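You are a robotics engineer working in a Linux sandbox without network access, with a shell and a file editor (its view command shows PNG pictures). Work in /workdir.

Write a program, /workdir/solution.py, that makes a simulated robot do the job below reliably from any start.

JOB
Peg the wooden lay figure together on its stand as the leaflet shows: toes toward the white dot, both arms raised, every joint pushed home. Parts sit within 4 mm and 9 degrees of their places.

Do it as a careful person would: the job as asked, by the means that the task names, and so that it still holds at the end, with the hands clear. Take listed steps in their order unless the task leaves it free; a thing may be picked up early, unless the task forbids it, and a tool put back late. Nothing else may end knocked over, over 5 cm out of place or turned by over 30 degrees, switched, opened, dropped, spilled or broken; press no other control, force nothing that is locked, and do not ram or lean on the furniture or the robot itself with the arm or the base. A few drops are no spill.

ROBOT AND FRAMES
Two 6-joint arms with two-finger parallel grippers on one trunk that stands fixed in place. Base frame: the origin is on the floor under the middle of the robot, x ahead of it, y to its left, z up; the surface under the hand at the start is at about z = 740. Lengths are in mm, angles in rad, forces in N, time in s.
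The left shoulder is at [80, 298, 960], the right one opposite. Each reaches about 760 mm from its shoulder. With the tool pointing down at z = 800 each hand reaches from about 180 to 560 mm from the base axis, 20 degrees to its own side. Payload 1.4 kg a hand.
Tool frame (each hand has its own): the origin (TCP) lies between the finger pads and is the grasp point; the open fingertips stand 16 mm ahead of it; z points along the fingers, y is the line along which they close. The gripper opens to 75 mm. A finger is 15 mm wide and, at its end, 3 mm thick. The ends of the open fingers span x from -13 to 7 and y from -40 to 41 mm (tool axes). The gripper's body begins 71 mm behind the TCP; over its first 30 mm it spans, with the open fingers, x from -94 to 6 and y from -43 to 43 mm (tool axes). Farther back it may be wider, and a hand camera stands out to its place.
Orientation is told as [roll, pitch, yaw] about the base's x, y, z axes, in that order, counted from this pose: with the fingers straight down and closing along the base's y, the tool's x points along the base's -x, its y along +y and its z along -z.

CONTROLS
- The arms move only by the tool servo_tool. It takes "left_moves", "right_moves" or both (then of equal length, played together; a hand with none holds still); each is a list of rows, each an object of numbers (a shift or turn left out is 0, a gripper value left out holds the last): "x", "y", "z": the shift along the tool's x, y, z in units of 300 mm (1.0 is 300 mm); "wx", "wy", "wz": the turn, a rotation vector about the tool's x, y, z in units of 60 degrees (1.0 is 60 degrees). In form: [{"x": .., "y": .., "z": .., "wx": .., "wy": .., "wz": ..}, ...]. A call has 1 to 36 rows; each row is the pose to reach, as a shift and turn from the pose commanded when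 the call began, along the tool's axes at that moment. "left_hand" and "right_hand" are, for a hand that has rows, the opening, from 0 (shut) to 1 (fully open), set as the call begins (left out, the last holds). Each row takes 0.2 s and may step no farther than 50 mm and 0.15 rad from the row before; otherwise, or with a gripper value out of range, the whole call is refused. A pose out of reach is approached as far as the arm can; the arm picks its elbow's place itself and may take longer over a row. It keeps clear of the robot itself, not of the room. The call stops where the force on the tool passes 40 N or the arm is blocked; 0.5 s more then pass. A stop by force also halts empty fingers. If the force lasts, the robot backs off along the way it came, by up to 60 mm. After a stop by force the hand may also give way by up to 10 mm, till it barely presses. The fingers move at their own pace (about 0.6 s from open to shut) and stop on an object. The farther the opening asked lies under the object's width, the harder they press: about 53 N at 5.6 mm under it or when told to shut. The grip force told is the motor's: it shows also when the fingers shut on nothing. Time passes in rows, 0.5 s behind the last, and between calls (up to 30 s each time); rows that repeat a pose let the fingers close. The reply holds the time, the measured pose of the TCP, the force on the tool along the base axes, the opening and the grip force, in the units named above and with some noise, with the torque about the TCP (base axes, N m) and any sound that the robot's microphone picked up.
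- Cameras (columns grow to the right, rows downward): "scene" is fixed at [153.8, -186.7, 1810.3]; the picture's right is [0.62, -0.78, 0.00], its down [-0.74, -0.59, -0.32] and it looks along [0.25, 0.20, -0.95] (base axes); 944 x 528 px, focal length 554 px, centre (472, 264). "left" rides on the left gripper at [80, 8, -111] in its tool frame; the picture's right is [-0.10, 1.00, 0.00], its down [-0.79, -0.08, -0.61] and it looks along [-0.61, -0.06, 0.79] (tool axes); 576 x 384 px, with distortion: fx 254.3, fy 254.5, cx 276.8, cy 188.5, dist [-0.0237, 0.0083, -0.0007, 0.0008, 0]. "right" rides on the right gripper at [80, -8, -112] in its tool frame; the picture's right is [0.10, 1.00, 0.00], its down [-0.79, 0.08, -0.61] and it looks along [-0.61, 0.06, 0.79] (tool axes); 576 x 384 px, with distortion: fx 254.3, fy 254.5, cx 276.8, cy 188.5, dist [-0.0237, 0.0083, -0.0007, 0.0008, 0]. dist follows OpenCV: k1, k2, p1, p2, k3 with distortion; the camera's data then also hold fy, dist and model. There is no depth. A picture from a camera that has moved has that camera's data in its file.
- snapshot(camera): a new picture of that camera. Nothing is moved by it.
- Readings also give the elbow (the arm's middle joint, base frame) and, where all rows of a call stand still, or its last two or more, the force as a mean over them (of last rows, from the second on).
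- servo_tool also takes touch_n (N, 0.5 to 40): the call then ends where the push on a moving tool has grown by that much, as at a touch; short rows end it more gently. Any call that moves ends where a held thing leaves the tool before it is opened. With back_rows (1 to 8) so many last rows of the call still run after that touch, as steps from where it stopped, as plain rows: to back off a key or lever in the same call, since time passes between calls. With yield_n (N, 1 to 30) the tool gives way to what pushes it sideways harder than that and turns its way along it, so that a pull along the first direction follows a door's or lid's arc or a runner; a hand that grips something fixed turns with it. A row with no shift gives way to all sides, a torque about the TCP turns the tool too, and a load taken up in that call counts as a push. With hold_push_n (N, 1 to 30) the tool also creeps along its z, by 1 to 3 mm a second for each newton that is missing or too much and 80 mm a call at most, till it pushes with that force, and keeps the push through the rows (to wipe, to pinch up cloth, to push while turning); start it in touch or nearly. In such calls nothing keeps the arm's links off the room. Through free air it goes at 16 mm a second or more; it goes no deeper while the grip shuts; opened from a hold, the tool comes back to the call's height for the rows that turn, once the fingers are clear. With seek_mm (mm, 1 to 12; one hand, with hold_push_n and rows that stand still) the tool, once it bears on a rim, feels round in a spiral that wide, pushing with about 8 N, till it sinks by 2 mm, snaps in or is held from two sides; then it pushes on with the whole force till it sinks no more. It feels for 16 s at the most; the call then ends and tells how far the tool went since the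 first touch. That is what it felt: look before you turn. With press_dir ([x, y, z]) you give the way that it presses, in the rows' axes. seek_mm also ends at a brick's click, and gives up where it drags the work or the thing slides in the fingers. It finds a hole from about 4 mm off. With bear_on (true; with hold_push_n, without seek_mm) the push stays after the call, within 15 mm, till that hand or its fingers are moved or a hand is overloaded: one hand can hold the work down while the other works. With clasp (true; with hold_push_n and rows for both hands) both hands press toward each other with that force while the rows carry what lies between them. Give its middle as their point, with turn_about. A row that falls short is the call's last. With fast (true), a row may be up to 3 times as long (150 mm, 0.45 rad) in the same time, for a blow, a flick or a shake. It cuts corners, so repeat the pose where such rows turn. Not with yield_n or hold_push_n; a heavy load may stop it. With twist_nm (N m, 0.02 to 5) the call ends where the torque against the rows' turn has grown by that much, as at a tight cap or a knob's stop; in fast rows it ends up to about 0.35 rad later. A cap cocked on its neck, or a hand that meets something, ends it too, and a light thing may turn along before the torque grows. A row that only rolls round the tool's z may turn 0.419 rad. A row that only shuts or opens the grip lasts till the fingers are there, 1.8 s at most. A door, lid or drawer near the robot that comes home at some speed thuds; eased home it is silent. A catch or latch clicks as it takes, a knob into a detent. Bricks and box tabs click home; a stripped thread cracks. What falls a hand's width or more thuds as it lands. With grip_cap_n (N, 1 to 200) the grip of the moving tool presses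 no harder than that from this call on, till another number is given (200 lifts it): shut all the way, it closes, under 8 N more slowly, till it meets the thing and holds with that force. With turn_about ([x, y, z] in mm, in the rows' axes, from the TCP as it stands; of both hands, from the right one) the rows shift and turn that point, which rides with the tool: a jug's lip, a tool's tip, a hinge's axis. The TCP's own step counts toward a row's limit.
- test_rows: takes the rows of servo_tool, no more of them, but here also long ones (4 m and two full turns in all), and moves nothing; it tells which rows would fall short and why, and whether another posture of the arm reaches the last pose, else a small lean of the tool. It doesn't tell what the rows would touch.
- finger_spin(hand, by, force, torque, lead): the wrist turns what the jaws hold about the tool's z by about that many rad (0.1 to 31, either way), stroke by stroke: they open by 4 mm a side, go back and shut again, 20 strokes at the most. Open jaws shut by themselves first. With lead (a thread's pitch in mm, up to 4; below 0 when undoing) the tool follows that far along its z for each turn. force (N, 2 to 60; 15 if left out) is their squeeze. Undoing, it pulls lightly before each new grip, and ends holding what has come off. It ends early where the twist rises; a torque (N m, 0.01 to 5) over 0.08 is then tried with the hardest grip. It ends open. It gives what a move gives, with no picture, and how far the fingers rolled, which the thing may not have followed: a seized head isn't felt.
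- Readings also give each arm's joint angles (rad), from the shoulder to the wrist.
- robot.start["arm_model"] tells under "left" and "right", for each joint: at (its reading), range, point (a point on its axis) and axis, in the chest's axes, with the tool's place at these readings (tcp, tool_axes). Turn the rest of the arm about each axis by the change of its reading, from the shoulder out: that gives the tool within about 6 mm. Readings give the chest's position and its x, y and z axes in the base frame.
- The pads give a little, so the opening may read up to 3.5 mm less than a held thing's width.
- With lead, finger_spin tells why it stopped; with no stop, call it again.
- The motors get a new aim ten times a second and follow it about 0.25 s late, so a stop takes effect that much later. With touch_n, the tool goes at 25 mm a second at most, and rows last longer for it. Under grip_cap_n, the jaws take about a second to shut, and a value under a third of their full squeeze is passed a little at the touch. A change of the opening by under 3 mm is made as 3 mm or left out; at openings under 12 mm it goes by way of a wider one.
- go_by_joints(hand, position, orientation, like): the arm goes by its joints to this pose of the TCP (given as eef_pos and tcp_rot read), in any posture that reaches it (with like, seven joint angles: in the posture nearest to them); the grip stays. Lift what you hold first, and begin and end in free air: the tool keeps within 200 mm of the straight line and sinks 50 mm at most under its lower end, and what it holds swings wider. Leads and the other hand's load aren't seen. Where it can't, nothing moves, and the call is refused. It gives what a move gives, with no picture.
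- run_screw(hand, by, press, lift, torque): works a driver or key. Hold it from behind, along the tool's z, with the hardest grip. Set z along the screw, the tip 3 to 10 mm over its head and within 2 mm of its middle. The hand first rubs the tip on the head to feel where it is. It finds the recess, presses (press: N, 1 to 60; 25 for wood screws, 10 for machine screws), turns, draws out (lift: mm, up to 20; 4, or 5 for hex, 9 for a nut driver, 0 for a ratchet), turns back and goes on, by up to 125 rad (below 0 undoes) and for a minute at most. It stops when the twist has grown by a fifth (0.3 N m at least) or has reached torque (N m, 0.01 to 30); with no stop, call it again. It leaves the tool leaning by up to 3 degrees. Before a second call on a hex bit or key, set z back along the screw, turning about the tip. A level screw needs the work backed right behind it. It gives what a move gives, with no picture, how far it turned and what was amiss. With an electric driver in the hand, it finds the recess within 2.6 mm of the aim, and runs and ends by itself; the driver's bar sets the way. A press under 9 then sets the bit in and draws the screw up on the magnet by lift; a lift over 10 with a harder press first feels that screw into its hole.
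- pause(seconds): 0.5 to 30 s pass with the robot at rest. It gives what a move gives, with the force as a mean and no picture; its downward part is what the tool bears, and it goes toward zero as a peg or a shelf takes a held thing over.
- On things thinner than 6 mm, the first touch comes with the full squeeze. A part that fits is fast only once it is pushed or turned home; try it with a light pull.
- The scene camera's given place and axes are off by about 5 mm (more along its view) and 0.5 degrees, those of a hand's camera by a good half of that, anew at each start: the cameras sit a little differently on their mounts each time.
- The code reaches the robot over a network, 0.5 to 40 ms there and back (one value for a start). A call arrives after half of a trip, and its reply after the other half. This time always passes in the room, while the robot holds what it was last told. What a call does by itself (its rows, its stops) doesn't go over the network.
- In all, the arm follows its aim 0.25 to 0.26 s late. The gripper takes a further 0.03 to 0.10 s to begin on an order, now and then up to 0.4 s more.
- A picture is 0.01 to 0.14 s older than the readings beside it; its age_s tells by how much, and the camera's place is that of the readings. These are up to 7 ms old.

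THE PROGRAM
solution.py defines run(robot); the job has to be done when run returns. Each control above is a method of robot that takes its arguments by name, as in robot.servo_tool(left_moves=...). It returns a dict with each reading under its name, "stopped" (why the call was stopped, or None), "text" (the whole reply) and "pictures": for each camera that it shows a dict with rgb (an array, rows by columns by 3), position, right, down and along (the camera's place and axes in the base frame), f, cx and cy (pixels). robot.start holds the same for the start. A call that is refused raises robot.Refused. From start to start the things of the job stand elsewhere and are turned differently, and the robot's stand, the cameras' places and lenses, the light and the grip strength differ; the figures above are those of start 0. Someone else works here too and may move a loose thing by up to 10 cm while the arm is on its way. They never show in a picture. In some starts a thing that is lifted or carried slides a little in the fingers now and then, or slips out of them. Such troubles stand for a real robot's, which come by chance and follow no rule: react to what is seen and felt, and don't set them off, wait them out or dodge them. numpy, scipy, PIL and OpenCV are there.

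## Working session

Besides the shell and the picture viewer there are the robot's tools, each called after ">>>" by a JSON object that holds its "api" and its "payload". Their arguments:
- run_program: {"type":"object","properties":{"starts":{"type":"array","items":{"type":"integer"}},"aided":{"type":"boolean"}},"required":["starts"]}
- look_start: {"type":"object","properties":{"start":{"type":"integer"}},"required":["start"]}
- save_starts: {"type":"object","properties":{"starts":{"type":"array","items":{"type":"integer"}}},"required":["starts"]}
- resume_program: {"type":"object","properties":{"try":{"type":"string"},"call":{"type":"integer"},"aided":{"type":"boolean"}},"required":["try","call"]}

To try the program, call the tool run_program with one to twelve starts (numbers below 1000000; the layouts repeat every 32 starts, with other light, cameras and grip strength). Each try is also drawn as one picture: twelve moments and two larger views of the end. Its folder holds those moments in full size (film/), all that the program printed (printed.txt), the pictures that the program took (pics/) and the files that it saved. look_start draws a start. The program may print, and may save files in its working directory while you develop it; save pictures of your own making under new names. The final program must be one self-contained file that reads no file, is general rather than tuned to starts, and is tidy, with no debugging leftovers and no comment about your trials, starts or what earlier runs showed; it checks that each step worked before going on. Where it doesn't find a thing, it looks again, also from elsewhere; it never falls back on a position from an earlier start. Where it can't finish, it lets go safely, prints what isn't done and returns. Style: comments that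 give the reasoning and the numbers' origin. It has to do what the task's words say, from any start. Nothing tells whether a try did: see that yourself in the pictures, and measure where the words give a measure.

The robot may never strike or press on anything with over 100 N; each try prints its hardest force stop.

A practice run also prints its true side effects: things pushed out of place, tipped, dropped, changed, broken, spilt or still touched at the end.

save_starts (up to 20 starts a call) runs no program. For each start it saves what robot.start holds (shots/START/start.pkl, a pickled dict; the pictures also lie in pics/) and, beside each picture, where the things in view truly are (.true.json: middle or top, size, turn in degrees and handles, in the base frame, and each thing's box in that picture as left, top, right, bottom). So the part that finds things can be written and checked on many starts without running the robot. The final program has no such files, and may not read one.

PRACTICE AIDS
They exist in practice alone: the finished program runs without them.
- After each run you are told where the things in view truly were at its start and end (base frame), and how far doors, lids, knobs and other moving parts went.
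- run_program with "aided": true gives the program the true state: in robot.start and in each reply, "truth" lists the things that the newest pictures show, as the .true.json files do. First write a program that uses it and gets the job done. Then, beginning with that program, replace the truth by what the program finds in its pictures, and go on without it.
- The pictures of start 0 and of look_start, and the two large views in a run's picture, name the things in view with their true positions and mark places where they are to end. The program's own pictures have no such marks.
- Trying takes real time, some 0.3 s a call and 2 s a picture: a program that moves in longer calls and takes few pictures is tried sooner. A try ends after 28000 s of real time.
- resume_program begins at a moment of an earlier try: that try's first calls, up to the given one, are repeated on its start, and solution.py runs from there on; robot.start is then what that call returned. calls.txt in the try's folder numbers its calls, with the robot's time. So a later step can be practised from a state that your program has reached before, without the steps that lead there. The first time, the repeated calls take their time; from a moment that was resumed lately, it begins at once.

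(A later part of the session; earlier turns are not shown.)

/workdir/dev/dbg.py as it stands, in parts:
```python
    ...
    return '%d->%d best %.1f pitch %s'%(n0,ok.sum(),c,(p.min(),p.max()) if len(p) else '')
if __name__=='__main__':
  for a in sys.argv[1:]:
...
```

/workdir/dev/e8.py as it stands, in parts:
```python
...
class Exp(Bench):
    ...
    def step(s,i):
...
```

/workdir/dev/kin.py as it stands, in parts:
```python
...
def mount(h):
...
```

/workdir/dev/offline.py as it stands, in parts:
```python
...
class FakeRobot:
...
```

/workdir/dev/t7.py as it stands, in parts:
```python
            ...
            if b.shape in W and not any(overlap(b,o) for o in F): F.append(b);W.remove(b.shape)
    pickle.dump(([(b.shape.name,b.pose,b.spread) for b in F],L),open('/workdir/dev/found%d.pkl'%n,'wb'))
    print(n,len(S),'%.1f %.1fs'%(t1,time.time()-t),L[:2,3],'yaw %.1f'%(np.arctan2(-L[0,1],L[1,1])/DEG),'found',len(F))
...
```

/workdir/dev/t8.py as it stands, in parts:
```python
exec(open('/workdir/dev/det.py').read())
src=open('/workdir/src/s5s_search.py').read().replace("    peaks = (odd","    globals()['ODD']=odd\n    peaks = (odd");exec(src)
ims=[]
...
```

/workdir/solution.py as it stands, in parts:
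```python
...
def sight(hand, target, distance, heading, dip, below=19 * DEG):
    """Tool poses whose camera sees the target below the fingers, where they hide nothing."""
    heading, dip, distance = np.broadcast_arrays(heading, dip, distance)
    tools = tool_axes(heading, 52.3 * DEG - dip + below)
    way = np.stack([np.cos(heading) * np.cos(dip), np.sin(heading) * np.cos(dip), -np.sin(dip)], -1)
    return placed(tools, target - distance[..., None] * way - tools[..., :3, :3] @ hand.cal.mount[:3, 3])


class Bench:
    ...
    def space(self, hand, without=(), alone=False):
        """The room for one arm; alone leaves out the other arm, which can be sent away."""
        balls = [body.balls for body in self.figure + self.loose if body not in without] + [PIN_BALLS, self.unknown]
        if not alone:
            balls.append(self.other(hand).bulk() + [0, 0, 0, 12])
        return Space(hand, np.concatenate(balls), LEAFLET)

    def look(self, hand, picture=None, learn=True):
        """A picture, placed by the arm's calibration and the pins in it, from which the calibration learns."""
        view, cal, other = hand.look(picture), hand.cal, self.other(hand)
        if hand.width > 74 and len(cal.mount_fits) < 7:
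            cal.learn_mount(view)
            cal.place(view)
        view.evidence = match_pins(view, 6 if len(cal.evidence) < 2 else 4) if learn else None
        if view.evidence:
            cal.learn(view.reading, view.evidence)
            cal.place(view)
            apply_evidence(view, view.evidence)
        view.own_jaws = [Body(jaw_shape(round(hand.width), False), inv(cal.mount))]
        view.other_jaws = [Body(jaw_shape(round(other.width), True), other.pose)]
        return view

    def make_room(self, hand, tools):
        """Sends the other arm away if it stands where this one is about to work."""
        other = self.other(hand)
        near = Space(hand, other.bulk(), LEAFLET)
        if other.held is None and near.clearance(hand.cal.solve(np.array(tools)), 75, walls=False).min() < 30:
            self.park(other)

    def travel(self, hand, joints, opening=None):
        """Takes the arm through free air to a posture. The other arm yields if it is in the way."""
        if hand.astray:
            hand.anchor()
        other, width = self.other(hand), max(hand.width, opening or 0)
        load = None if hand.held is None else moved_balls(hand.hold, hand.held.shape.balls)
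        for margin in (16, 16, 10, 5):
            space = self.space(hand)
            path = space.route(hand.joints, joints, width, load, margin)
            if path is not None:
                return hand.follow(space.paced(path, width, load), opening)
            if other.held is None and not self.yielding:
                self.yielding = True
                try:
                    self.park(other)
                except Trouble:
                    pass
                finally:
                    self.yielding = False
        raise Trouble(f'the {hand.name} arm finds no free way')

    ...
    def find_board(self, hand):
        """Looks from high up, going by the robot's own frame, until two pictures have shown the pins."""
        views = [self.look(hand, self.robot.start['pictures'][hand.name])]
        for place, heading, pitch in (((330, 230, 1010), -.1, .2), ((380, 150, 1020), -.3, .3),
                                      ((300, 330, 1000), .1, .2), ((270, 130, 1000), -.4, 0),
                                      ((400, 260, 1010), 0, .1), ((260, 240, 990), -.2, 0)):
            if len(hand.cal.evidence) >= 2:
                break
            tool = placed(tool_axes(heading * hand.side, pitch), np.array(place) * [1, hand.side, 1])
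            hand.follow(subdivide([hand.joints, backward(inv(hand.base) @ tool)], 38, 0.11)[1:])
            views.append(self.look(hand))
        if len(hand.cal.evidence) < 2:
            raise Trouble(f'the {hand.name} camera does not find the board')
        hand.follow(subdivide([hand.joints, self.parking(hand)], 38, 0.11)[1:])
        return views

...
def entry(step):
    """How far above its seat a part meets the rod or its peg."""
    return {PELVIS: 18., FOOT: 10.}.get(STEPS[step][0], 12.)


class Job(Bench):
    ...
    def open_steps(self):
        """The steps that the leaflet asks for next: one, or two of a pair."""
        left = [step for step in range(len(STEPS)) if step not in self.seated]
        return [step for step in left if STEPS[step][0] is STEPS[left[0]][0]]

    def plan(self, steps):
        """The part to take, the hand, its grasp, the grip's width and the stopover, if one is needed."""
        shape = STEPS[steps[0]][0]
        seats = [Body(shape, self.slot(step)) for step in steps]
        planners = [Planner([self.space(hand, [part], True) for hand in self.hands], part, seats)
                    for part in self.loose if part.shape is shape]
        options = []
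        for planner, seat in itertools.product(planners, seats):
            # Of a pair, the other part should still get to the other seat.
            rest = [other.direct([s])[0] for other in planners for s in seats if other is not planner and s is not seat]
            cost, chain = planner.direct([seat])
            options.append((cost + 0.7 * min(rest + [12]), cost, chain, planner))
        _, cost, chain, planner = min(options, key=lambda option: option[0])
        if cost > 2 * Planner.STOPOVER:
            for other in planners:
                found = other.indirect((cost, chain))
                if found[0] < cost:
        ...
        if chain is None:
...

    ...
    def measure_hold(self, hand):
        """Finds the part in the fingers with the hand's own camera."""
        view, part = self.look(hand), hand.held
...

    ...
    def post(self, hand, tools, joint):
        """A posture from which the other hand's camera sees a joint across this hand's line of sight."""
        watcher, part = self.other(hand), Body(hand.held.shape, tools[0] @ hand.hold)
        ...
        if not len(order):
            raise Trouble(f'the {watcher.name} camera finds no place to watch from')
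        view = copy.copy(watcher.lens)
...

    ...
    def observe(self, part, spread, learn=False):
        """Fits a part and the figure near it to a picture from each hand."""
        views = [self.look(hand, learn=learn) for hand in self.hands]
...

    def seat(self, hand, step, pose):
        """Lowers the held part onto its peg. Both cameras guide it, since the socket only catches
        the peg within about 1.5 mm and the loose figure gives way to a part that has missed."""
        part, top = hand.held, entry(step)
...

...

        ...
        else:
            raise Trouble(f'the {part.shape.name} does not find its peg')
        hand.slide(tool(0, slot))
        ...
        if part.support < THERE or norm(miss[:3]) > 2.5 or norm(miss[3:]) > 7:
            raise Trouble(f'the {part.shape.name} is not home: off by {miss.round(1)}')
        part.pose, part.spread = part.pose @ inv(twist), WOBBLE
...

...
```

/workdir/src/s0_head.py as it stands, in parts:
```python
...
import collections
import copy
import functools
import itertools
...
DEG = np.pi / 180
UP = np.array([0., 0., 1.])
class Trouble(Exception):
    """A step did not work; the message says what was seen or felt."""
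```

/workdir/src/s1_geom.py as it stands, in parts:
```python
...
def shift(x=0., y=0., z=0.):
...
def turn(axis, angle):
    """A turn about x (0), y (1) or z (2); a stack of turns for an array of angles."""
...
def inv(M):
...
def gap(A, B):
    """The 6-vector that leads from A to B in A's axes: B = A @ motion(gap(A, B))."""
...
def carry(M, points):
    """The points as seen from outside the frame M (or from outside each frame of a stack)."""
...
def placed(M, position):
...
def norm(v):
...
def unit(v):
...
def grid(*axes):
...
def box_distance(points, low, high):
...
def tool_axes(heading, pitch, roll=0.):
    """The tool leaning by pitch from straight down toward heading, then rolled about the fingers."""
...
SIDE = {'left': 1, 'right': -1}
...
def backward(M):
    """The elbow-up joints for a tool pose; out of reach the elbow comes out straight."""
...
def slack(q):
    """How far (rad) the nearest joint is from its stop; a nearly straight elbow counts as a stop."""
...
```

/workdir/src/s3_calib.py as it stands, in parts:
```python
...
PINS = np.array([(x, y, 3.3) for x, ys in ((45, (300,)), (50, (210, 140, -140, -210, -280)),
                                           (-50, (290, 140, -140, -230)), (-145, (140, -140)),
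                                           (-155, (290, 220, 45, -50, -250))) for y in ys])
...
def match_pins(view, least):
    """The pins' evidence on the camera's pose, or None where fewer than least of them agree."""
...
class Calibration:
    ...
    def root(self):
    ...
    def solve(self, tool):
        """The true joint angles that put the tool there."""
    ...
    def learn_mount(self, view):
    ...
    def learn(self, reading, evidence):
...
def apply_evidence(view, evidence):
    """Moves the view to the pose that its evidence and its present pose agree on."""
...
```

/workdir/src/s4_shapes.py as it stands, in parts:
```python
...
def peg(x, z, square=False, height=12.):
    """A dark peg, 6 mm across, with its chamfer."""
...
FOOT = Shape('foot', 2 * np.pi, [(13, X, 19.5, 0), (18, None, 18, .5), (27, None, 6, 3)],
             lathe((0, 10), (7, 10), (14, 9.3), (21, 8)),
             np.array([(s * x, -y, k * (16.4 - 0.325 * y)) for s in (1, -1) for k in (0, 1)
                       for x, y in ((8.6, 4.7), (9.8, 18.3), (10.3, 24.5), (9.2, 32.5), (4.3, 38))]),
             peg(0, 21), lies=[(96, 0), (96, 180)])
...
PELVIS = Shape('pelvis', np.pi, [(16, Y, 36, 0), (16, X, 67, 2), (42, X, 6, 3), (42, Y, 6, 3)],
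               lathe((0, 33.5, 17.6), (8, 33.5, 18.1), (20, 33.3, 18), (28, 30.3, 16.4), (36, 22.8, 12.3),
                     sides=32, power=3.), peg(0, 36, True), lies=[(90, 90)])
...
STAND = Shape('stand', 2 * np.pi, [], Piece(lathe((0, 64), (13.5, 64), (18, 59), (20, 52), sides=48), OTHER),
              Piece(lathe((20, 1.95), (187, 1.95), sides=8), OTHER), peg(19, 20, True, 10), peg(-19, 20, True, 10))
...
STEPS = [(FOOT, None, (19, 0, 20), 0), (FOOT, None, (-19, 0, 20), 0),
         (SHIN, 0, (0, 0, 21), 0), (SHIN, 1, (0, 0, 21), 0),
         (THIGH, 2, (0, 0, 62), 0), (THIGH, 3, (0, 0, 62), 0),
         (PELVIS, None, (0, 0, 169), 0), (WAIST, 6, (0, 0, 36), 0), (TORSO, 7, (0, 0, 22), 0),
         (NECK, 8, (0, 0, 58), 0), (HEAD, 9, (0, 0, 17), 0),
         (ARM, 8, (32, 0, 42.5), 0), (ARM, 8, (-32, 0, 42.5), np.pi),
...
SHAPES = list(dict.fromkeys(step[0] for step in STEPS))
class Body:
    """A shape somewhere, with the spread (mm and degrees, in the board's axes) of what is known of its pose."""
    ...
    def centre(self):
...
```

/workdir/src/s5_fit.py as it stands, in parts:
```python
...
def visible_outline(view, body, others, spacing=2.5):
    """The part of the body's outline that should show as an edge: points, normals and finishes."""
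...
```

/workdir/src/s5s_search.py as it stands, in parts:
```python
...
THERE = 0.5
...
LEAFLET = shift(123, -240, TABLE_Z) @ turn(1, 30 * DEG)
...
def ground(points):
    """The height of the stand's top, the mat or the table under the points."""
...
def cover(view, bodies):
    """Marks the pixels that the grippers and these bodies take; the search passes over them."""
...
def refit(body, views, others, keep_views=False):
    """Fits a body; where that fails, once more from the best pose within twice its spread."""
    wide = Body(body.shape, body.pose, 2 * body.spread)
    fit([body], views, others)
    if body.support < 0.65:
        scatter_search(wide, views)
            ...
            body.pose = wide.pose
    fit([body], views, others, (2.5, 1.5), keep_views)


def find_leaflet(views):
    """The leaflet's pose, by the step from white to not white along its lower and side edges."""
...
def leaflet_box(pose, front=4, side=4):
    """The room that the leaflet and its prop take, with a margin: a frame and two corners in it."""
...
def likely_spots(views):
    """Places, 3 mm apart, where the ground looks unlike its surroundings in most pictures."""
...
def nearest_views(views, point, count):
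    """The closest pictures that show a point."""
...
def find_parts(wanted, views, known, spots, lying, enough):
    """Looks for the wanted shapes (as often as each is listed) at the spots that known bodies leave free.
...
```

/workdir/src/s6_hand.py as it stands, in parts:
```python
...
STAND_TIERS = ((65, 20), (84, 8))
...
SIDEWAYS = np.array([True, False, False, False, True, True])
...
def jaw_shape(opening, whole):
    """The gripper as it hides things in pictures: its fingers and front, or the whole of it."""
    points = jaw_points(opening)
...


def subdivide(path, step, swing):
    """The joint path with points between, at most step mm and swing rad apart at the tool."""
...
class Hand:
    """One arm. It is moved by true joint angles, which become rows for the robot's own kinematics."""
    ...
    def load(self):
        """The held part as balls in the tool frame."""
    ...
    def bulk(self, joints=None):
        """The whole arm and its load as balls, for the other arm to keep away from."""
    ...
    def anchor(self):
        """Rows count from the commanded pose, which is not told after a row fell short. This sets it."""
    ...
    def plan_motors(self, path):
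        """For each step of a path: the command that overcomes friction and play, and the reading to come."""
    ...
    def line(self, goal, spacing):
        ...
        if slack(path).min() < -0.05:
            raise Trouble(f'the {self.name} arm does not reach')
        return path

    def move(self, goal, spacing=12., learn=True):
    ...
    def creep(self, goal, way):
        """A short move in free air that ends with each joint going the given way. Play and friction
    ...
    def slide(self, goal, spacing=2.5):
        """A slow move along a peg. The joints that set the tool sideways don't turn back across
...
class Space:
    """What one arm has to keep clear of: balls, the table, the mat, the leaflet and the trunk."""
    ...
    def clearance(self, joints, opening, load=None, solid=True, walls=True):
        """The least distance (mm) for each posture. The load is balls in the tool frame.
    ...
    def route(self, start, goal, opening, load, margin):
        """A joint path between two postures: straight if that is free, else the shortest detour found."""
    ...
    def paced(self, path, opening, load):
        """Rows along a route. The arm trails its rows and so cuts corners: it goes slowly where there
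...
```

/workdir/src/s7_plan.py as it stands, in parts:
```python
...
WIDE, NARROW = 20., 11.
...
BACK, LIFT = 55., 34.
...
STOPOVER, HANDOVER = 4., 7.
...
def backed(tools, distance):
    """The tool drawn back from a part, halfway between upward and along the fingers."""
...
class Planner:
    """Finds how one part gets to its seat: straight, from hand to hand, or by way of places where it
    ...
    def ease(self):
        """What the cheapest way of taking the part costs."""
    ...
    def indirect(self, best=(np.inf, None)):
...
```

View /workdir/start0/pics/000_scene.png

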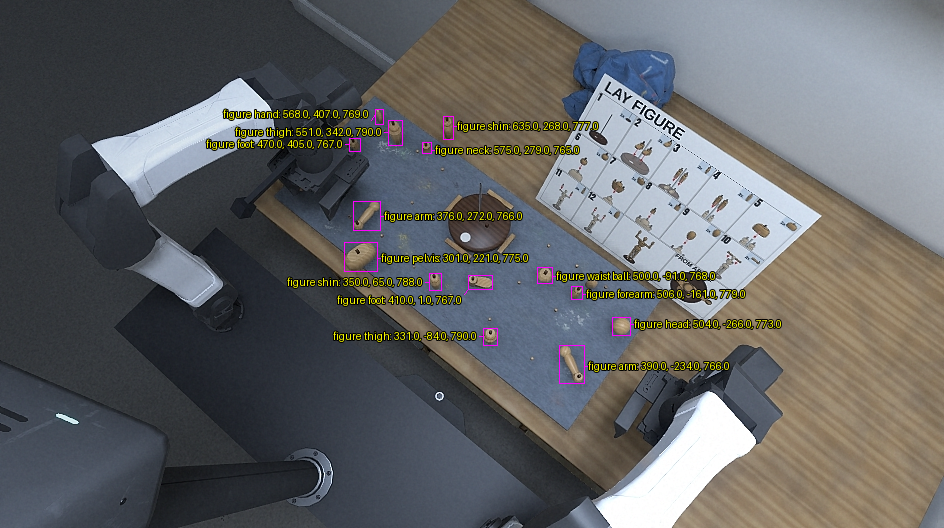

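View /workdir/v/leaf0.png

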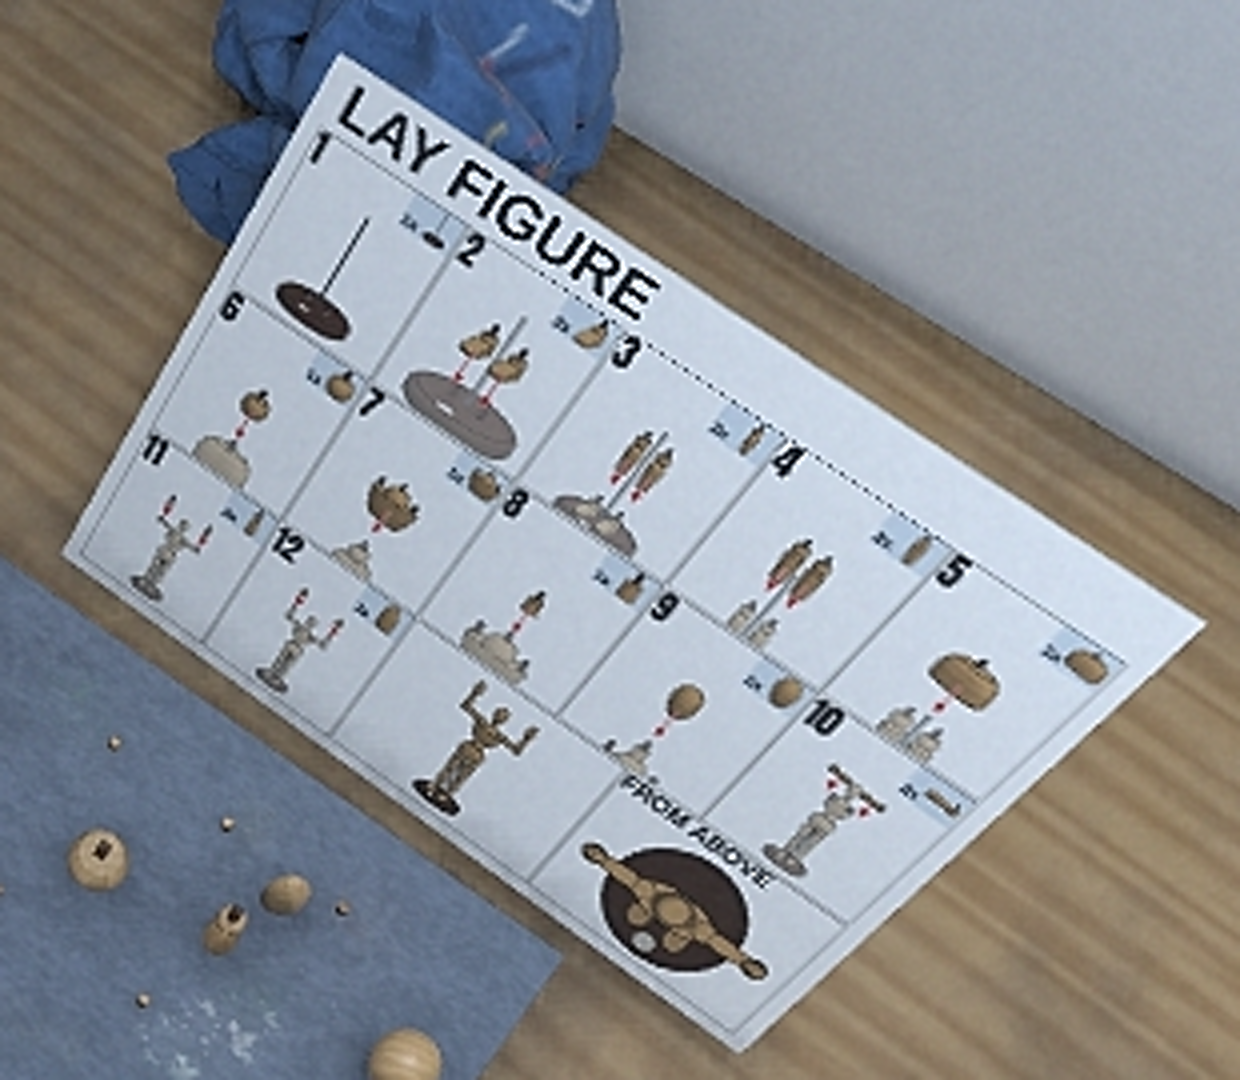

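```bash
cd /workdir; cp -r src dev/src_old2
python3 - <<'E'
import re
p='src/s5s_search.py';s=open(p).read()
s=s.replace('''    wide = Body(body.shape, body.pose, 2 * body.spread)
    fit([body], views, others)
''','''    before, wide = body.pose, Body(body.shape, body.pose, 2 * body.spread)
    fit([body], views, others)
''').replace('''    fit([body], views, others, (2.5, 1.5), keep_views)
''','''    fit([body], views, others, (2.5, 1.5), keep_views)
    if not body.shape.period:
        body.pose = body.pose @ turn(2, -gap(before, body.pose)[5] * DEG)
''')
open(p,'w').write(s)
E
cat > src/s8_bench.py <<'E'
# ---------------------------------------------------------------------------------------------
# The bench: what stands where, and getting the arms and their cameras about among it
# ---------------------------------------------------------------------------------------------

# What the survey looks at with the left hand (the right one mirrors it): the place on the mat, the
# distance, and the turn from the arm's own direction and the dip of the line of sight in degrees.
SURVEY = (((-125, 300), 300, 0, 80), ((-125, 260), 300, 45, 58), ((35, 300), 310, 30, 60),
          ((135, 280), 310, -17, 55), ((105, 120), 310, 30, 50), ((-25, 100), 300, -30, 62),
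          ((-135, 80), 300, -17, 82), ((-95, 170), 290, -45, 48), ((5, 220), 330, 0, 36))
PIN_BALLS = np.c_[PINS, np.full(len(PINS), 4.)]
# While a part is not accounted for, anything up to a thigh's height may stand anywhere.
ANYWHERE = np.c_[grid(np.arange(-260, 260, 80), np.arange(-440, 441, 80), [0]), np.full(84, 90.)]


def sight(hand, target, distance, heading, dip, below=19 * DEG):
    """Tool poses whose camera sees the target below the fingers, where they hide nothing."""
    heading, dip, distance = np.broadcast_arrays(heading, dip, distance)
    tools = tool_axes(heading, 52.3 * DEG - dip + below)
    way = np.stack([np.cos(heading) * np.cos(dip), np.sin(heading) * np.cos(dip), -np.sin(dip)], -1)
    return placed(tools, target - distance[..., None] * way - tools[..., :3, :3] @ hand.cal.mount[:3, 3])


def heading_to(hand, point):
    out = point - hand.cal.root[:3, 3]
    return np.arctan2(out[1], out[0])


class Bench:
    def __init__(self, robot):
        self.robot = robot
        self.hands = [Hand(robot, name) for name in SIDE]
        self.stand = Body(STAND, turn(2, -np.pi / 2), (2, 2, .2, .2, .2, 5))
        self.loose, self.seated, self.yielding = [], {}, False
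        self.leaflet = leaflet_box(LEAFLET, 15, 110)
        # Where parts were last seen that have since been moved or dropped.
        self.last_seen = []

    def other(self, hand):
        return self.hands[hand is self.hands[0]]

    @property
    def figure(self):
        return [self.stand] + list(self.seated.values())

    @property
    def missing(self):
        """The shapes of the parts that are neither loose in a known place, nor held, nor seated."""
        known = self.loose + list(self.seated.values()) + [hand.held for hand in self.hands if hand.held]
        return list((collections.Counter(step[0] for step in STEPS) -
                     collections.Counter(body.shape for body in known)).elements())

    def space(self, hand, without=(), alone=False):
        """The room for one arm; alone leaves out the other arm, which can be sent away."""
        balls = [body.balls for body in self.figure + self.loose if body not in without] + [PIN_BALLS]
        if self.missing and hand.held is None:
            balls.append(ANYWHERE)
        if not alone:
            balls.append(self.other(hand).bulk() + [0, 0, 0, 12])
        return Space(hand, np.concatenate(balls), self.leaflet)

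    def look(self, hand, picture=None, learn=True):
        """A picture, placed by the arm's calibration and the pins in it, from which the calibration learns."""
        view, cal, other = hand.look(picture), hand.cal, self.other(hand)
        if hand.width > 74 and len(cal.mount_fits) < 7:
            cal.learn_mount(view)
            cal.place(view)
        view.evidence = match_pins(view, 6 if len(cal.evidence) < 2 else 4) if learn else None
        if view.evidence:
            cal.learn(view.reading, view.evidence)
            cal.place(view)
            apply_evidence(view, view.evidence)
        view.own_jaws = [Body(jaw_shape(round(hand.width), False), inv(cal.mount))]
        view.other_jaws = [Body(jaw_shape(round(other.width), True), other.pose)]
        cover(view, [])
        return view

    def make_room(self, hand, tools):
        """Sends the other arm away if it stands where this one is about to work."""
        other = self.other(hand)
        near = Space(hand, other.bulk(), self.leaflet)
        if other.held is None and near.clearance(hand.cal.solve(np.array(tools)), 75, walls=False).min() < 30:
            self.park(other)

    def travel(self, hand, joints, opening=None):
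        """Takes the arm through free air to a posture. The other arm yields if it is in the way."""
        if hand.astray:
            hand.anchor()
        other, width = self.other(hand), max(hand.width, opening or 0)
        for margin in (16, 16, 10, 5):
            space = self.space(hand)
            path = space.route(hand.joints, joints, width, hand.load, margin)
            if path is not None:
                return hand.follow(space.paced(path, width, hand.load), opening)
            if other.held is None and not self.yielding:
                self.yielding = True
                with contextlib.suppress(NoWay):
                    self.park(other)
                self.yielding = False
        raise NoWay(f'the {hand.name} arm finds no free way')

    def parking(self, hand):
        return hand.cal.solve(hand.from_base @ placed(tool_axes(0.35 * hand.side, 0.2), (255, 390 * hand.side, 1000)))

    def park(self, hand):
        if abs(hand.joints - self.parking(hand)).max() > 0.1:
            self.travel(hand, self.parking(hand))

    def find_board(self, hand):
        """Looks from high up, going by the robot's own frame, until two pictures have shown the pins."""
        views = [self.look(hand, self.robot.start['pictures'][hand.name])]
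        for place, heading, pitch in (((330, 230, 1010), -.1, .2), ((380, 150, 1020), -.3, .3),
                                      ((300, 330, 1000), .1, .2), ((270, 130, 1000), -.4, 0),
                                      ((400, 260, 1010), 0, .1), ((260, 240, 990), -.2, 0)):
            if len(hand.cal.evidence) >= 2:
                break
            tool = placed(tool_axes(heading * hand.side, pitch), np.array(place) * [1, hand.side, 1])
            hand.follow(subdivide([hand.joints, backward(inv(hand.base) @ tool)], 38, 0.11)[1:])
            views.append(self.look(hand))
        if len(hand.cal.evidence) < 2:
            raise Trouble(f'the {hand.name} camera does not find the board')
        hand.follow(subdivide([hand.joints, self.parking(hand)], 38, 0.11)[1:])
        return views

    def survey(self, hand, sense=1):
        """Pictures of one half of the table from many sides; with sense -1, from other sides."""
        views = []
        self.park(self.other(hand))
        for place, distance, swing, dip in SURVEY:
            target = np.array([place[0], place[1] * hand.side, 0.])
            share, change = grid([1, .7, .4, 0], [0, 8, -8, 16, -16]).T
            heading = heading_to(hand, target) + share * swing * sense * hand.side * DEG
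            joints = hand.cal.solve(sight(hand, target, distance, heading, (dip + change) * DEG))
            fine = (slack(joints) > 0.06) & (self.space(hand).clearance(joints, 75) > 15)
            if fine.any():
                with contextlib.suppress(NoWay):
                    self.travel(hand, joints[fine.argmax()], 75)
                    views.append(self.look(hand))
        return views

    def inspect(self, point, count, distances=(220, 260, 300), dips=(30, 42, 55, 68, 80)):
        """Pictures of one place, each from as near as may be and from a new side."""
        options, views = [], []
        for hand in self.hands:
            swing, dip, distance = grid(np.arange(-75, 76, 15), dips, distances).T
            tools = sight(hand, point, distance, heading_to(hand, point) + swing * DEG, dip * DEG)
            joints, space = hand.cal.solve(tools), self.space(hand, alone=True)
            fine = slack(joints) > 0.08
            fine[fine] = space.clearance(joints[fine], 75) > 16
            things = np.concatenate([body.balls for body in self.figure + self.loose])
            things = things[norm(things[:, :3] - point) > 60]
            for q, tool in zip(joints[fine], tools[fine]):
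                eye = (tool @ hand.cal.mount)[:3, 3]
                if (cdist(np.linspace(point, eye, 25), things[:, :3]) > things[:, 3] + 6).all():
                    options.append((hand, q, tool, unit(eye - point), norm(eye - point)))

        def worth(option):
            hand, joints, _, side, distance = option
            novelty = min([norm(side - unit(view.pose[:3, 3] - point)) for view in views] + [0.9])
            return novelty / distance / (1 + 0.1 * norm(joints - hand.joints))

        for _ in range(count + 3):
            if options and len(views) < count:
                hand, joints, tool, *_ = options.pop(np.argmax([worth(option) for option in options]))
                with contextlib.suppress(NoWay):
                    self.make_room(hand, [tool])
                    self.travel(hand, joints, 75)
                    views.append(self.look(hand))
        return views

    def open_spots(self, views):
        """The likely spots, without those on the stand's blocks and on the leaflet."""
        spots, (frame, low, high) = likely_spots(views), self.leaflet
        return spots[(norm(spots[:, :2]) > STAND_TIERS[1][0] + 2) & (box_distance(carry(frame, spots + 15 * UP), low, high) > 4)]

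    def take_stock(self, views):
        """Finds missing parts in the pictures. Most stand upright and are plain to see; what may be
        one of the others is looked at again from new sides before it counts."""
        spots = self.open_spots(views)
        self.loose += find_parts(self.missing, views, self.figure + self.loose, spots, False, 0.72)[0]
        if not self.missing:
            return
        looked = []
        for guess in find_parts(self.missing, views, self.figure + self.loose, spots, True, 1)[1]:
            if guess.shape in self.missing and guess.support > 0.42 and len(looked) < 8 and \
                    all(norm(guess.centre - place) > 25 for place in looked):
                looked.append(guess.centre)
                close = self.inspect(guess.centre, 3)
                around = guess.centre + grid(*[np.arange(-15, 16, 3)] * 2, [0])
                around[:, 2] = ground(around)
                close += nearest_views(views, guess.centre, 2)
                best = find_parts(self.missing, close, self.figure + self.loose, around, True, 1)[1][:1]
                self.loose += [body for body in best if body.support > 0.58]

    def search(self):
        """Looks for missing parts: first around where they were last seen, then over the whole table."""
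        while self.missing and self.last_seen:
            place = self.last_seen.pop()
            self.take_stock(self.inspect(np.r_[place[:2], 10], 4, (300, 340), (45, 60, 75)))
        for sense in (1, -1):
            if self.missing:
                self.take_stock([view for hand in self.hands for view in self.survey(hand, sense)])
        self.last_seen = []
        if self.missing:
            raise Trouble('not to be found: ' + ', '.join(shape.name for shape in self.missing))

    def get_bearings(self):
        """Calibrates both arms on the board and finds the leaflet, the stand and the parts."""
        views = [view for hand in self.hands for view in self.find_board(hand)]
        views += [view for hand in self.hands for view in self.survey(hand)]
        for view in views:
            view.hand.cal.place(view)
            if view.evidence:
                apply_evidence(view, view.evidence)
        self.leaflet = leaflet_box(find_leaflet(views))
        fit([self.stand], views)
        self.stand.spread = np.array([.5, .5, .2, .2, .2, 1])
        self.take_stock(views)


E
python3 - <<'E'
p='/workdir/src/s0_head.py';s=open(p).read()
s=s.replace('import copy\n','import contextlib\nimport copy\n').replace('''    """A step did not work; the message says what was seen or felt."""
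''','''    """A step did not work; the message says what was seen or felt."""


class NoWay(Trouble):
    """No free way or posture was found; nothing has moved."""
''')
open(p,'w').write(s)
p='/workdir/src/s6_hand.py';s=open(p).read()
s=s.replace("raise Trouble(f'the {self.name} arm does not reach')","raise NoWay(f'the {self.name} arm does not reach')")
open(p,'w').write(s)
E
cat > src/s9_job.py <<'E'
# ---------------------------------------------------------------------------------------------
# The job
# ---------------------------------------------------------------------------------------------

# The pegs sit loosely, so a part on the figure may be found this far (mm, degrees) from its last place.
WOBBLE = np.array([.8, .8, .4, 1, 1, 1.5])
# The same for a loose part that is seen again, and for a part as the fingers close on it.
AT_REST, IN_GRIP = np.array([2, 2, 1, 2, 2, 4.]), np.array([1.5, 1.5, 1.5, 4, 4, 5])


def entry(step):
    """How far above its seat a part meets the rod or its peg."""
    return {PELVIS: 18., FOOT: 10.}.get(STEPS[step][0], 12.)


class Job(Bench):
    def slot(self, step):
        """A part's place, on what is seated so far."""
        _, below, place, angle = STEPS[step]
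        base = self.stand.pose if below is None else self.seated[below].pose if below in self.seated else self.slot(below)
        return base @ shift(*place) @ turn(2, angle)

    def open_steps(self):
        """The steps that the leaflet asks for next: one, or two of a pair."""
        left = [step for step in range(len(STEPS)) if step not in self.seated]
        return [step for step in left if STEPS[step][0] is STEPS[left[0]][0]]

    def planner(self, part, steps, without=()):
        return Planner([self.space(hand, [part, *without], True) for hand in self.hands], part,
                       [Body(part.shape, self.slot(step)) for step in steps])

    def choose(self):
        """The part to take next, the first leg of its way, and its step; no step if it is only in the way."""
        steps = self.open_steps()
        planners = [self.planner(part, steps) for part in self.loose if part.shape is STEPS[steps[0]][0]]
        direct = {(planner, k): planner.direct([seat]) for planner in planners for k, seat in enumerate(planner.seats)}

        def burden(option):
            """Of a pair, the other part should still get to the other seat."""
            rest = [cost for (planner, k), (cost, _) in direct.items() if planner is not option[0] and k != option[1]]
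            return direct[option][0] + 0.7 * min(rest + [12])

        planner, k = min(direct, key=burden)
        cost, chain = direct[planner, k]
        if cost > 2 * STOPOVER:
            for other in planners:
                found = other.indirect((cost, chain))
                if found[0] < cost:
                    (cost, chain), planner = found, other
        if chain:
            return planner.part, planner.leg(*chain[:2], True), [steps[planner.seats.index(chain[-1])]]
        for part in (planner.part for planner in planners):
            for neighbour in sorted(self.loose, key=lambda body: norm(body.centre - part.centre))[1:4]:
                if self.planner(part, [], [neighbour]).ease() < np.inf and (leg := self.way_aside(neighbour)):
                    return neighbour, leg, []
        raise Trouble(f'no grasp gets the {STEPS[steps[0]][0].name} to its place')

    def way_aside(self, part):
        planner = self.planner(part, [])
        chain = planner.aside()[1]
        return chain and planner.leg(*chain, True)

    def fetch_early(self):
        """Parts close behind the stand are set out in the open while the figure does not yet bar the way."""
        for part in [part for part in self.loose if part.centre[0] > 0 and norm(part.centre[:2]) < 230]:
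            last = max(step for step in range(len(STEPS)) if STEPS[step][0] is part.shape)
            spaces = [self.space(hand, [part], True) for hand in self.hands]
            for space in spaces:
                space.balls = np.concatenate([space.balls] + [Body(STEPS[step][0], self.slot(step)).balls for step in range(last)])
            if part not in self.fetched and Planner(spaces, part, []).ease() > 8:
                self.fetched.append(part)
                if (leg := self.way_aside(part)) and self.pick(part, leg):
                    self.bring(part, [])

    def grip(self, hand, part, view, leg):
        """Closes the fingers on a part, going by where the hand's own picture has shown it."""
        target = hand.pose @ hand.cal.mount @ inv(view.pose) @ part.pose
        hand.move(target @ leg.grasp)
        hand.set_opening(0)
        # The pads give by up to 3.5 mm.
        if not max(leg.width - 4.5, 2) < hand.width < leg.width + 3:
            closed = hand.width
            self.let_go(hand, leg.opening)
            raise Trouble(f'the fingers closed to {closed} mm on the {part.shape.name}, not to {leg.width:.0f}')
        hand.held, hand.hold = part, inv(hand.pose) @ target

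    def pick(self, part, leg):
        """Takes a part, unless a last look from close by shows that it has been moved."""
        hand, before, tool = leg.hand, part.pose, part.pose @ leg.grasp
        self.make_room(hand, [tool, backed(tool, BACK), shift(z=LIFT) @ tool])
        self.travel(hand, hand.cal.solve(backed(tool, BACK)), leg.opening)
        view, part.spread = self.look(hand), AT_REST
        refit(part, [view], self.loose + self.figure, keep_views=True)
        moved = gap(before, part.pose)
        if part.support > THERE and (norm(moved[:3]) > 6 or norm(moved[3:]) > 12):
            return False
        self.loose.remove(part)
        self.last_seen = [part.centre]
        if part.support <= THERE:
            return False
        self.grip(hand, part, view, leg)
        hand.move(shift(z=LIFT) @ hand.pose)
        self.measure_hold(hand)
        return True

    def measure_hold(self, hand):
        """Finds the part in the fingers with the hand's own camera."""
        view, part = self.look(hand), hand.held
        tool, view.cov = view.pose @ inv(hand.cal.mount), np.eye(6) * 1e-6
        part.pose, part.spread = tool @ hand.hold, IN_GRIP
        refit(part, [view], self.figure)
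        hand.hold = inv(tool) @ part.pose

    def let_go(self, hand, opening, level=False):
        hand.held = None
        hand.set_opening(min(opening, 75))
        hand.move(hand.pose @ shift(z=-BACK) if level else backed(hand.pose, BACK), 10)

    def put_down(self, hand, pose):
        part, tool = hand.held, pose @ inv(hand.hold)
        self.make_room(hand, [tool, backed(tool, BACK), shift(z=LIFT) @ tool])
        self.travel(hand, hand.cal.solve(shift(z=LIFT) @ tool))
        self.measure_hold(hand)
        hand.move(shift(z=6) @ pose @ inv(hand.hold))
        hand.slide(pose @ inv(hand.hold))
        part.pose, part.spread = pose, AT_REST
        self.last_seen = [part.centre]
        self.let_go(hand, hand.width + 1.5 + NARROW)
        refit(part, [self.look(hand)], self.loose + self.figure)
        if part.support > THERE:
            self.loose.append(part)

    def hand_over(self, leg):
        giver, taker, part = leg.hand, leg.relay.hand, leg.hand.held
        self.make_room(giver, [leg.pose @ inv(giver.hold)])
        self.travel(giver, giver.cal.solve(leg.pose @ inv(giver.hold)))
        self.travel(taker, taker.cal.solve(leg.pose @ leg.relay.grasp @ shift(z=-BACK)), leg.relay.opening)
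        view = self.observe(part, (3, 3, 3, 2.5, 2.5, 2.5), learn=True)[taker]
        taker.move(taker.pose @ taker.cal.mount @ inv(view.pose) @ part.pose @ leg.relay.grasp @ shift(z=-28))
        view = self.observe(part, (2, 2, 2, 1.5, 1.5, 1.5))[taker]
        if part.support < THERE:
            taker.move(taker.pose @ shift(z=28 - BACK))
            raise Trouble(f'the {part.shape.name} does not show in the {giver.name} hand')
        self.grip(taker, part, view, leg.relay)
        self.let_go(giver, giver.width + 1.5 + NARROW, level=True)
        self.measure_hold(taker)

    def post(self, hand, tools, joint):
        """A posture from which the other hand's camera sees a joint across this hand's line of sight."""
        watcher, part = self.other(hand), Body(hand.held.shape, tools[0] @ hand.hold)
        space = self.space(watcher, alone=True)
        space.balls = np.concatenate([space.balls] + [hand.bulk(q) + [0, 0, 0, 5] for q in hand.cal.solve(tools)])
        swing, dip, distance = grid(np.arange(-70, 71, 10), (-10, 0, 10, 20, 30, 42), (190, 225, 265, 310)).T
        heading = heading_to(watcher, joint) + swing * DEG
        poses = sight(watcher, joint, distance, heading, dip * DEG, 15 * DEG)
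        joints = watcher.cal.solve(poses)
        own = unit((joint - (tools[0] @ hand.cal.mount)[:3, 3])[:2])
        across = abs(np.cos(heading) * own[1] - np.sin(heading) * own[0])
        merits = (across + .1) * np.cos(dip * DEG) / distance / (1 + 0.1 * norm(joints - watcher.joints))
        order = np.argsort(-merits)
        order = order[slack(joints[order]) > 0.08][:200]
        order = order[space.clearance(joints[order], 75) > 16][:30]
        if not len(order):
            raise NoWay(f'the {watcher.name} camera finds no place to watch from')
        view = copy.copy(watcher.lens)
        view.own_jaws = [Body(jaw_shape(75, False), inv(watcher.cal.mount))]
        view.other_jaws = [Body(jaw_shape(round(hand.width), True), tools[0])]
        near = [body for body in self.figure if norm(body.centre - joint) < body.shape.radius + 30]

        def worth(k):
            view.pose = poses[k] @ watcher.cal.mount
            seen = [carry(body.pose, visible_outline(view, body, [part] + self.figure + self.loose)[0])
                    for body in [part] + near]
            above, *below = [(norm(points - joint) < 45).sum() for points in seen]
            return merits[k] / np.sqrt(1 / (above + .1) + 1 / (sum(below) + .1))

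        return joints[max(order, key=worth)]

    def observe(self, part, spread, learn=False):
        """Fits a part and the figure near it to a picture from each hand."""
        views = {hand: self.look(hand, learn=learn) for hand in self.hands}
        for view in views.values():
            view.cov = view.cov + np.diag([.5, .5, .5, .1, .1, .1]) ** 2
        holder = [hand for hand in self.hands if hand.held is part]
        if holder:
            part.pose = holder[0].pose @ holder[0].hold
        part.spread = np.array(spread, float)
        near = [body for body in self.figure if norm(body.centre - part.centre) < body.shape.radius + 130]
        fit([part] + near, list(views.values()), self.loose + [body for body in self.figure if body not in near],
            (8, 5, 3.5, 2.5, 1.5, 1.5) if learn else (5, 3, 1.5, 1.5), keep_views=True)
        if holder:
            holder[0].hold = inv(holder[0].pose) @ part.pose
        return views

    def seat(self, hand, step, pose):
        """Lowers the held part onto its peg. Both cameras guide it, since the socket only catches
        the peg within about 1.5 mm and the loose figure gives way to a part that has missed."""
        part, top = hand.held, entry(step)
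        twist = turn(2, gap(self.slot(step), pose)[5] * DEG)

        def tool(z, slot=None):
            return (self.slot(step) if slot is None else slot) @ shift(z=z) @ twist @ inv(hand.hold)

        def error():
            return gap(self.slot(step), part.pose @ inv(twist))

        # Legs and arms come in from the outside, away from the rod and the head.
        out = self.slot(step)[:3, 3] * [1, 1, 0]
        aside = shift(*10 * unit(out) * (10 < norm(out) < 50))
        tools = np.array([tool(top + 4), tool(0), aside @ tool(top + 14), backed(tool(0), BACK)])
        post = self.post(hand, tools, self.slot(step)[:3, 3] + top * UP)
        self.make_room(hand, tools)
        self.travel(hand, hand.cal.solve(tools[2]))
        self.travel(self.other(hand), post, 75)
        self.observe(part, (2, 2, 2, 2.5, 2.5, 3), learn=True)
        way = np.where(SIDEWAYS, np.where(hand.reading[6:] < 0, -1, 1), np.sign(np.subtract(*hand.cal.solve(tools[1::-1]))))
        for attempt in range(4):
            for _ in range(5):
                hand.creep(tool(top + 4), way)
                self.observe(part, (1.5, 1.5, 1.5, 1, 1, 2))
                miss = error()
                if norm(miss[:2]) < 1 and norm(miss[3:5]) < 1.5 and (abs(miss[5]) < 2.5 or not part.shape.period):
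                    break
            slot, resting = self.slot(step), [body.pose for body in self.figure]
            hand.slide(tool(top - 5))
            self.observe(part, (1.5, 1.5, 1.5, 1, 1, 2))
            miss = error()
            for body, pose in zip(self.figure, resting):
                body.pose = pose
            if miss[2] < top - 2.7:
                break
            hand.slide(tool(top + 7), 4)
        else:
            raise Trouble(f'the {part.shape.name} does not find its peg')
        hand.slide(tool(0, slot))
        part.pose, self.seated[step] = slot @ twist, part
        self.let_go(hand, hand.width + 1.5 + NARROW)
        del self.seated[step]
        self.observe(part, (1, 1, 2, 1.5, 1.5, 3))
        miss = error()
        if part.support < THERE or norm(miss[:3]) > 2.5 or norm(miss[3:5 + bool(part.shape.period)]) > 7:
            raise Trouble(f'the {part.shape.name} is not home: off by {miss.round(1)}')
        part.pose, part.spread = part.pose @ inv(twist), WOBBLE
        if part.shape.period < 3:
            # Its own turn tells nothing, or too little; what goes on top follows the figure's.
            part.pose, part.spread = part.pose @ turn(2, -miss[5] * DEG), WOBBLE * [1, 1, 1, 1, 1, .01]
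        self.seated[step] = part

    def bring(self, part, steps):
        """Takes a held part to the seat of one of the steps, or else puts it down. Its way is planned
        anew from how it has come to lie in the fingers."""
        for passes in range(3):
            planner = self.planner(part, steps if passes < 2 else [])
            cost, chain = planner.direct()
            if planner.seats and cost > 2 * STOPOVER:
                cost, chain = planner.indirect((cost, chain))
            chain = chain or planner.aside()[1]
            if chain is None:
                raise Trouble(f'the {part.shape.name} can be put nowhere as it is held')
            leg = planner.leg(*chain[:2], True)
            if leg.relay:
                self.hand_over(leg)
            elif chain[1] in planner.seats:
                return self.seat(leg.hand, steps[planner.seats.index(chain[1])], leg.pose)
            else:
                return self.put_down(leg.hand, leg.pose)

    def advance(self):
        """Takes one part, to its seat or to a place on its way there."""
        self.search()
        part, leg, steps = self.choose()
        if self.pick(part, leg):
            self.bring(part, steps)


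E
cat > dev/sim.py <<'E'
"""kinematic dry run of the planning with perfect sight"""
exec(open('/workdir/dev/offline.py').read())
CEN={'foot':(0,-14,16.5),'arm':(26.2,0,14.5)};BYNAME={s.name:s for s in SHAPES}
STANDS={0:(508,80),1:(610,80),2:(560,80),3:(560,80),8:(560,80),4:(460,80),5:(410,-70),6:(410,80),7:(500,-20),9:(460,30),10:(560,-120),11:(560,-20),14:(560,-20),12:(510,80),15:(510,80),13:(510,20)}
class R:
    start=FakeRobot.start
class DHand(Hand):
    rows=0
    def follow(s,rows,opening=None,learn=True):
        DHand.rows+=len(rows)+3.5;s.reading=s.plan_motors(np.array(rows))[1]
        if opening is not None: s.width=opening
    def set_opening(s,o): DHand.rows+=5;s.width=o or s.want-1.5
class Dry(Job):
    def look(s,h,picture=None,learn=True):
        v=copy.copy(h.lens);v.pose=h.pose@h.cal.mount;return v
    def grip(s,hand,part,view,leg):
        hand.want=leg.width;s.log.append('%s%s%.0f'%(part.shape.name[:4],hand.name[0].upper(),np.degrees(np.arccos(-leg.grasp[2,2]))));Job.grip(s,hand,part,view,leg)
    def put_down(s,h,b): s.log[-1]+='(down)';return Job.put_down(s,h,b)
    def hand_over(s,leg): s.log[-1]+='(over)';return Job.hand_over(s,leg)
def fit(bodies,*a,**k):
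    for b in bodies: b.support=1
def scene(n,rng=None):
    o=np.array([*STANDS[n],751.])
    s=Dry(R);s.log=[];s.fetched=[];s.hands=[DHand(R,x) for x in SIDE]
    for h in s.hands: h.cal.first_root=shift(60-o[0],300*h.side-o[1],209);h.reading=h.plan_motors(s.parking(h)[None])[1]
    if os.path.exists('/workdir/dev/found%d.pkl'%n):
        F,L=pickle.load(open('/workdir/dev/found%d.pkl'%n,'rb'));s.leaflet=leaflet_box(L);s.loose=[Body(BYNAME[a],b,c) for a,b,c in F];return s,o
    s.leaflet=leaflet_box(LEAFLET)
    for t in things(n):
        if t['name'][7:] in BYNAME:
            sh=BYNAME[t['name'][7:]];c=np.array(t['centre'])-o
            s.loose.append(Body(sh,shift(c[0],c[1],ground(c))@turn(2,t['yaw']*DEG)@sh.rests[t['tilt']>60]))
    rng=np.random.default_rng(n)
    while s.missing:
        c=rng.uniform([-200,-350],[80,350]);sh=s.missing[0]
        if min(norm(p.centre[:2]-c) for p in s.loose)>60 and norm(c)>120: s.loose.append(Body(sh,shift(*c)@turn(2,c[0])@sh.rests[0]))
    return s,o
if __name__=='__main__':
  for n in map(int,sys.argv[1:]):
    s,o=scene(n);t=time.time();DHand.rows=0
    s.fetch_early()
    for k in range(40):
        if len(s.seated)==17: break
        try: s.advance()
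        except Trouble as e:
            st=s.open_steps()[0];s.log.append('\n   !!%s\n'%e);sh=STEPS[st][0]
            if not any(h.held for h in s.hands) and not s.missing: s.loose.remove([p for p in s.loose if p.shape is sh][0])
            for h in s.hands: h.held=None;h.width=75;h.reading=h.plan_motors(s.parking(h)[None])[1]
            s.seated[st]=Body(sh,s.slot(st))
    print(n,o[:2],'cpu %.0f robot %.0f'%(time.time()-t,DHand.rows*.2),' '.join(s.log),flush=True)
E
timeout 500 python3 dev/sim.py 0 1
```

```text
0 [508.  80.] cpu 47 robot 490 footL52 footL0(down) footR52 shinR60 shinL52 thigL52 thigR52 pelvR52 waisL38 torsL45 neckL45 headR60 armL52 armR52 foreL38 foreR52 handL45 handL60
1 [610.  80.] cpu 71 robot 462 footR52 footL52 shinL60 shinR60 thigL60 thigR60 pelvL45 waisL60 torsL60 neckL52 headL60 armL0(over) armR90 armR0(over) armL83 foreL52 foreR60 handR15(down) handL60 
   !!no grasp gets the hand to its place
```

```bash
cd /workdir; (timeout 560 python3 dev/sim.py 2 4 5 6 9 10 14 > /tmp/s1.txt 2>&1 &) ; timeout 560 python3 dev/sim.py 3 7 8 11 12 13 15 > /tmp/s2.txt 2>&1; sleep 5; cat /tmp/s1.txt /tmp/s2.txt
```

```text
2 [560.  80.] cpu 50 robot 501 footL52 footL0(down) footR52 shinL60 shinR60 thigR60 thigL52 pelvL38 waisL48 torsL135(over) torsR90 neckL45 headL52 armR8(over) armL98 
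   !!no grasp gets the arm to its place
 foreL60 foreL52 handL52 handL105
4 [460.  80.] cpu 44 robot 511 footL52 footR52 shinR60 shinL52 thigR52 thigL52 pelvL52 waisL30 torsL45 neckL38 headR52 armR52 armL45 foreL38 foreL45 handL38 handL112(down) handL98
5 [410. -70.] cpu 59 robot 549 footR52 footL52 shinR60 shinL52 thigL60 thigR45 pelvR7(down) pelvR38 waisR45 torsL128(over) torsR52 neckR45 headR45 armR45 armR38 foreR38 foreL52 handL45 handR0(down) handR38
6 [410.  80.] cpu 62 robot 572 footL52 footR0(down) footR52 shinL60 shinR52 thigR38 thigL105(down) thigL83 pelvL7(down) pelvR38 waisL45 torsL38 neckL38 headR45 armL52 armR45 foreL38 foreR52 handL38 handR60
9 [460.  30.] cpu 45 robot 507 footR52 footR0(down) footL52 shinL52 shinR60 thigL38 thigR38 pelvL30 waisL45 torsL45 neckL45 headR45 armR52 armL45 foreL52 foreL38 handR52 handL52
3 [560.  80.] cpu 45 robot 520 footL52 footR60 shinL60 shinR60 thigL60 thigR60 pelvL30(over) pelvR98 waisL45 torsL52 neckL52 headL52 armL0(over) armR90 armL41(down) armL52 foreL45 foreR60 handL52 handR60
7 [500. -20.] cpu 57 robot 522 footR60 
   !!the left camera finds no place to watch from
 footL8(down) footL52 shinR60 shinL52 thigL38 thigR60 pelvL52 waisR45 torsL60 neckL52 headR52 armR52 armL0(down) armL52 foreR38 foreL45 handL52 handL0(down) handR52
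8 [560.  80.] cpu 43 robot 468 footL60 
   !!the right arm finds no free way
 shinR60 shinL52 thigR60 thigL60 pelvL30 waisL60 torsL60 neckL52 headL52 armL0(over) armR98 armR8(over) armL98 foreL45 foreL60 handL52 handL60
11 [560. -20.] cpu 34 robot 527 footR52 footL0(down) footL52 shinL60 shinR60 thigL52 thigR52 pelvR45 waisL60 torsL60 neckR52 headR52 armR0(over) armL98 armL0(over) armR90 foreL52 foreR52 handR52 handL52
12 [510.  80.] cpu 55 robot 498 footL52 footL8(down) footR52 shinR60 shinL60 thigL45 thigR52 pelvL52 waisL45 torsL45 neckL45 headL45 armL52 armL52(over) armR98 foreL38 foreR52 handL45 handL60
```

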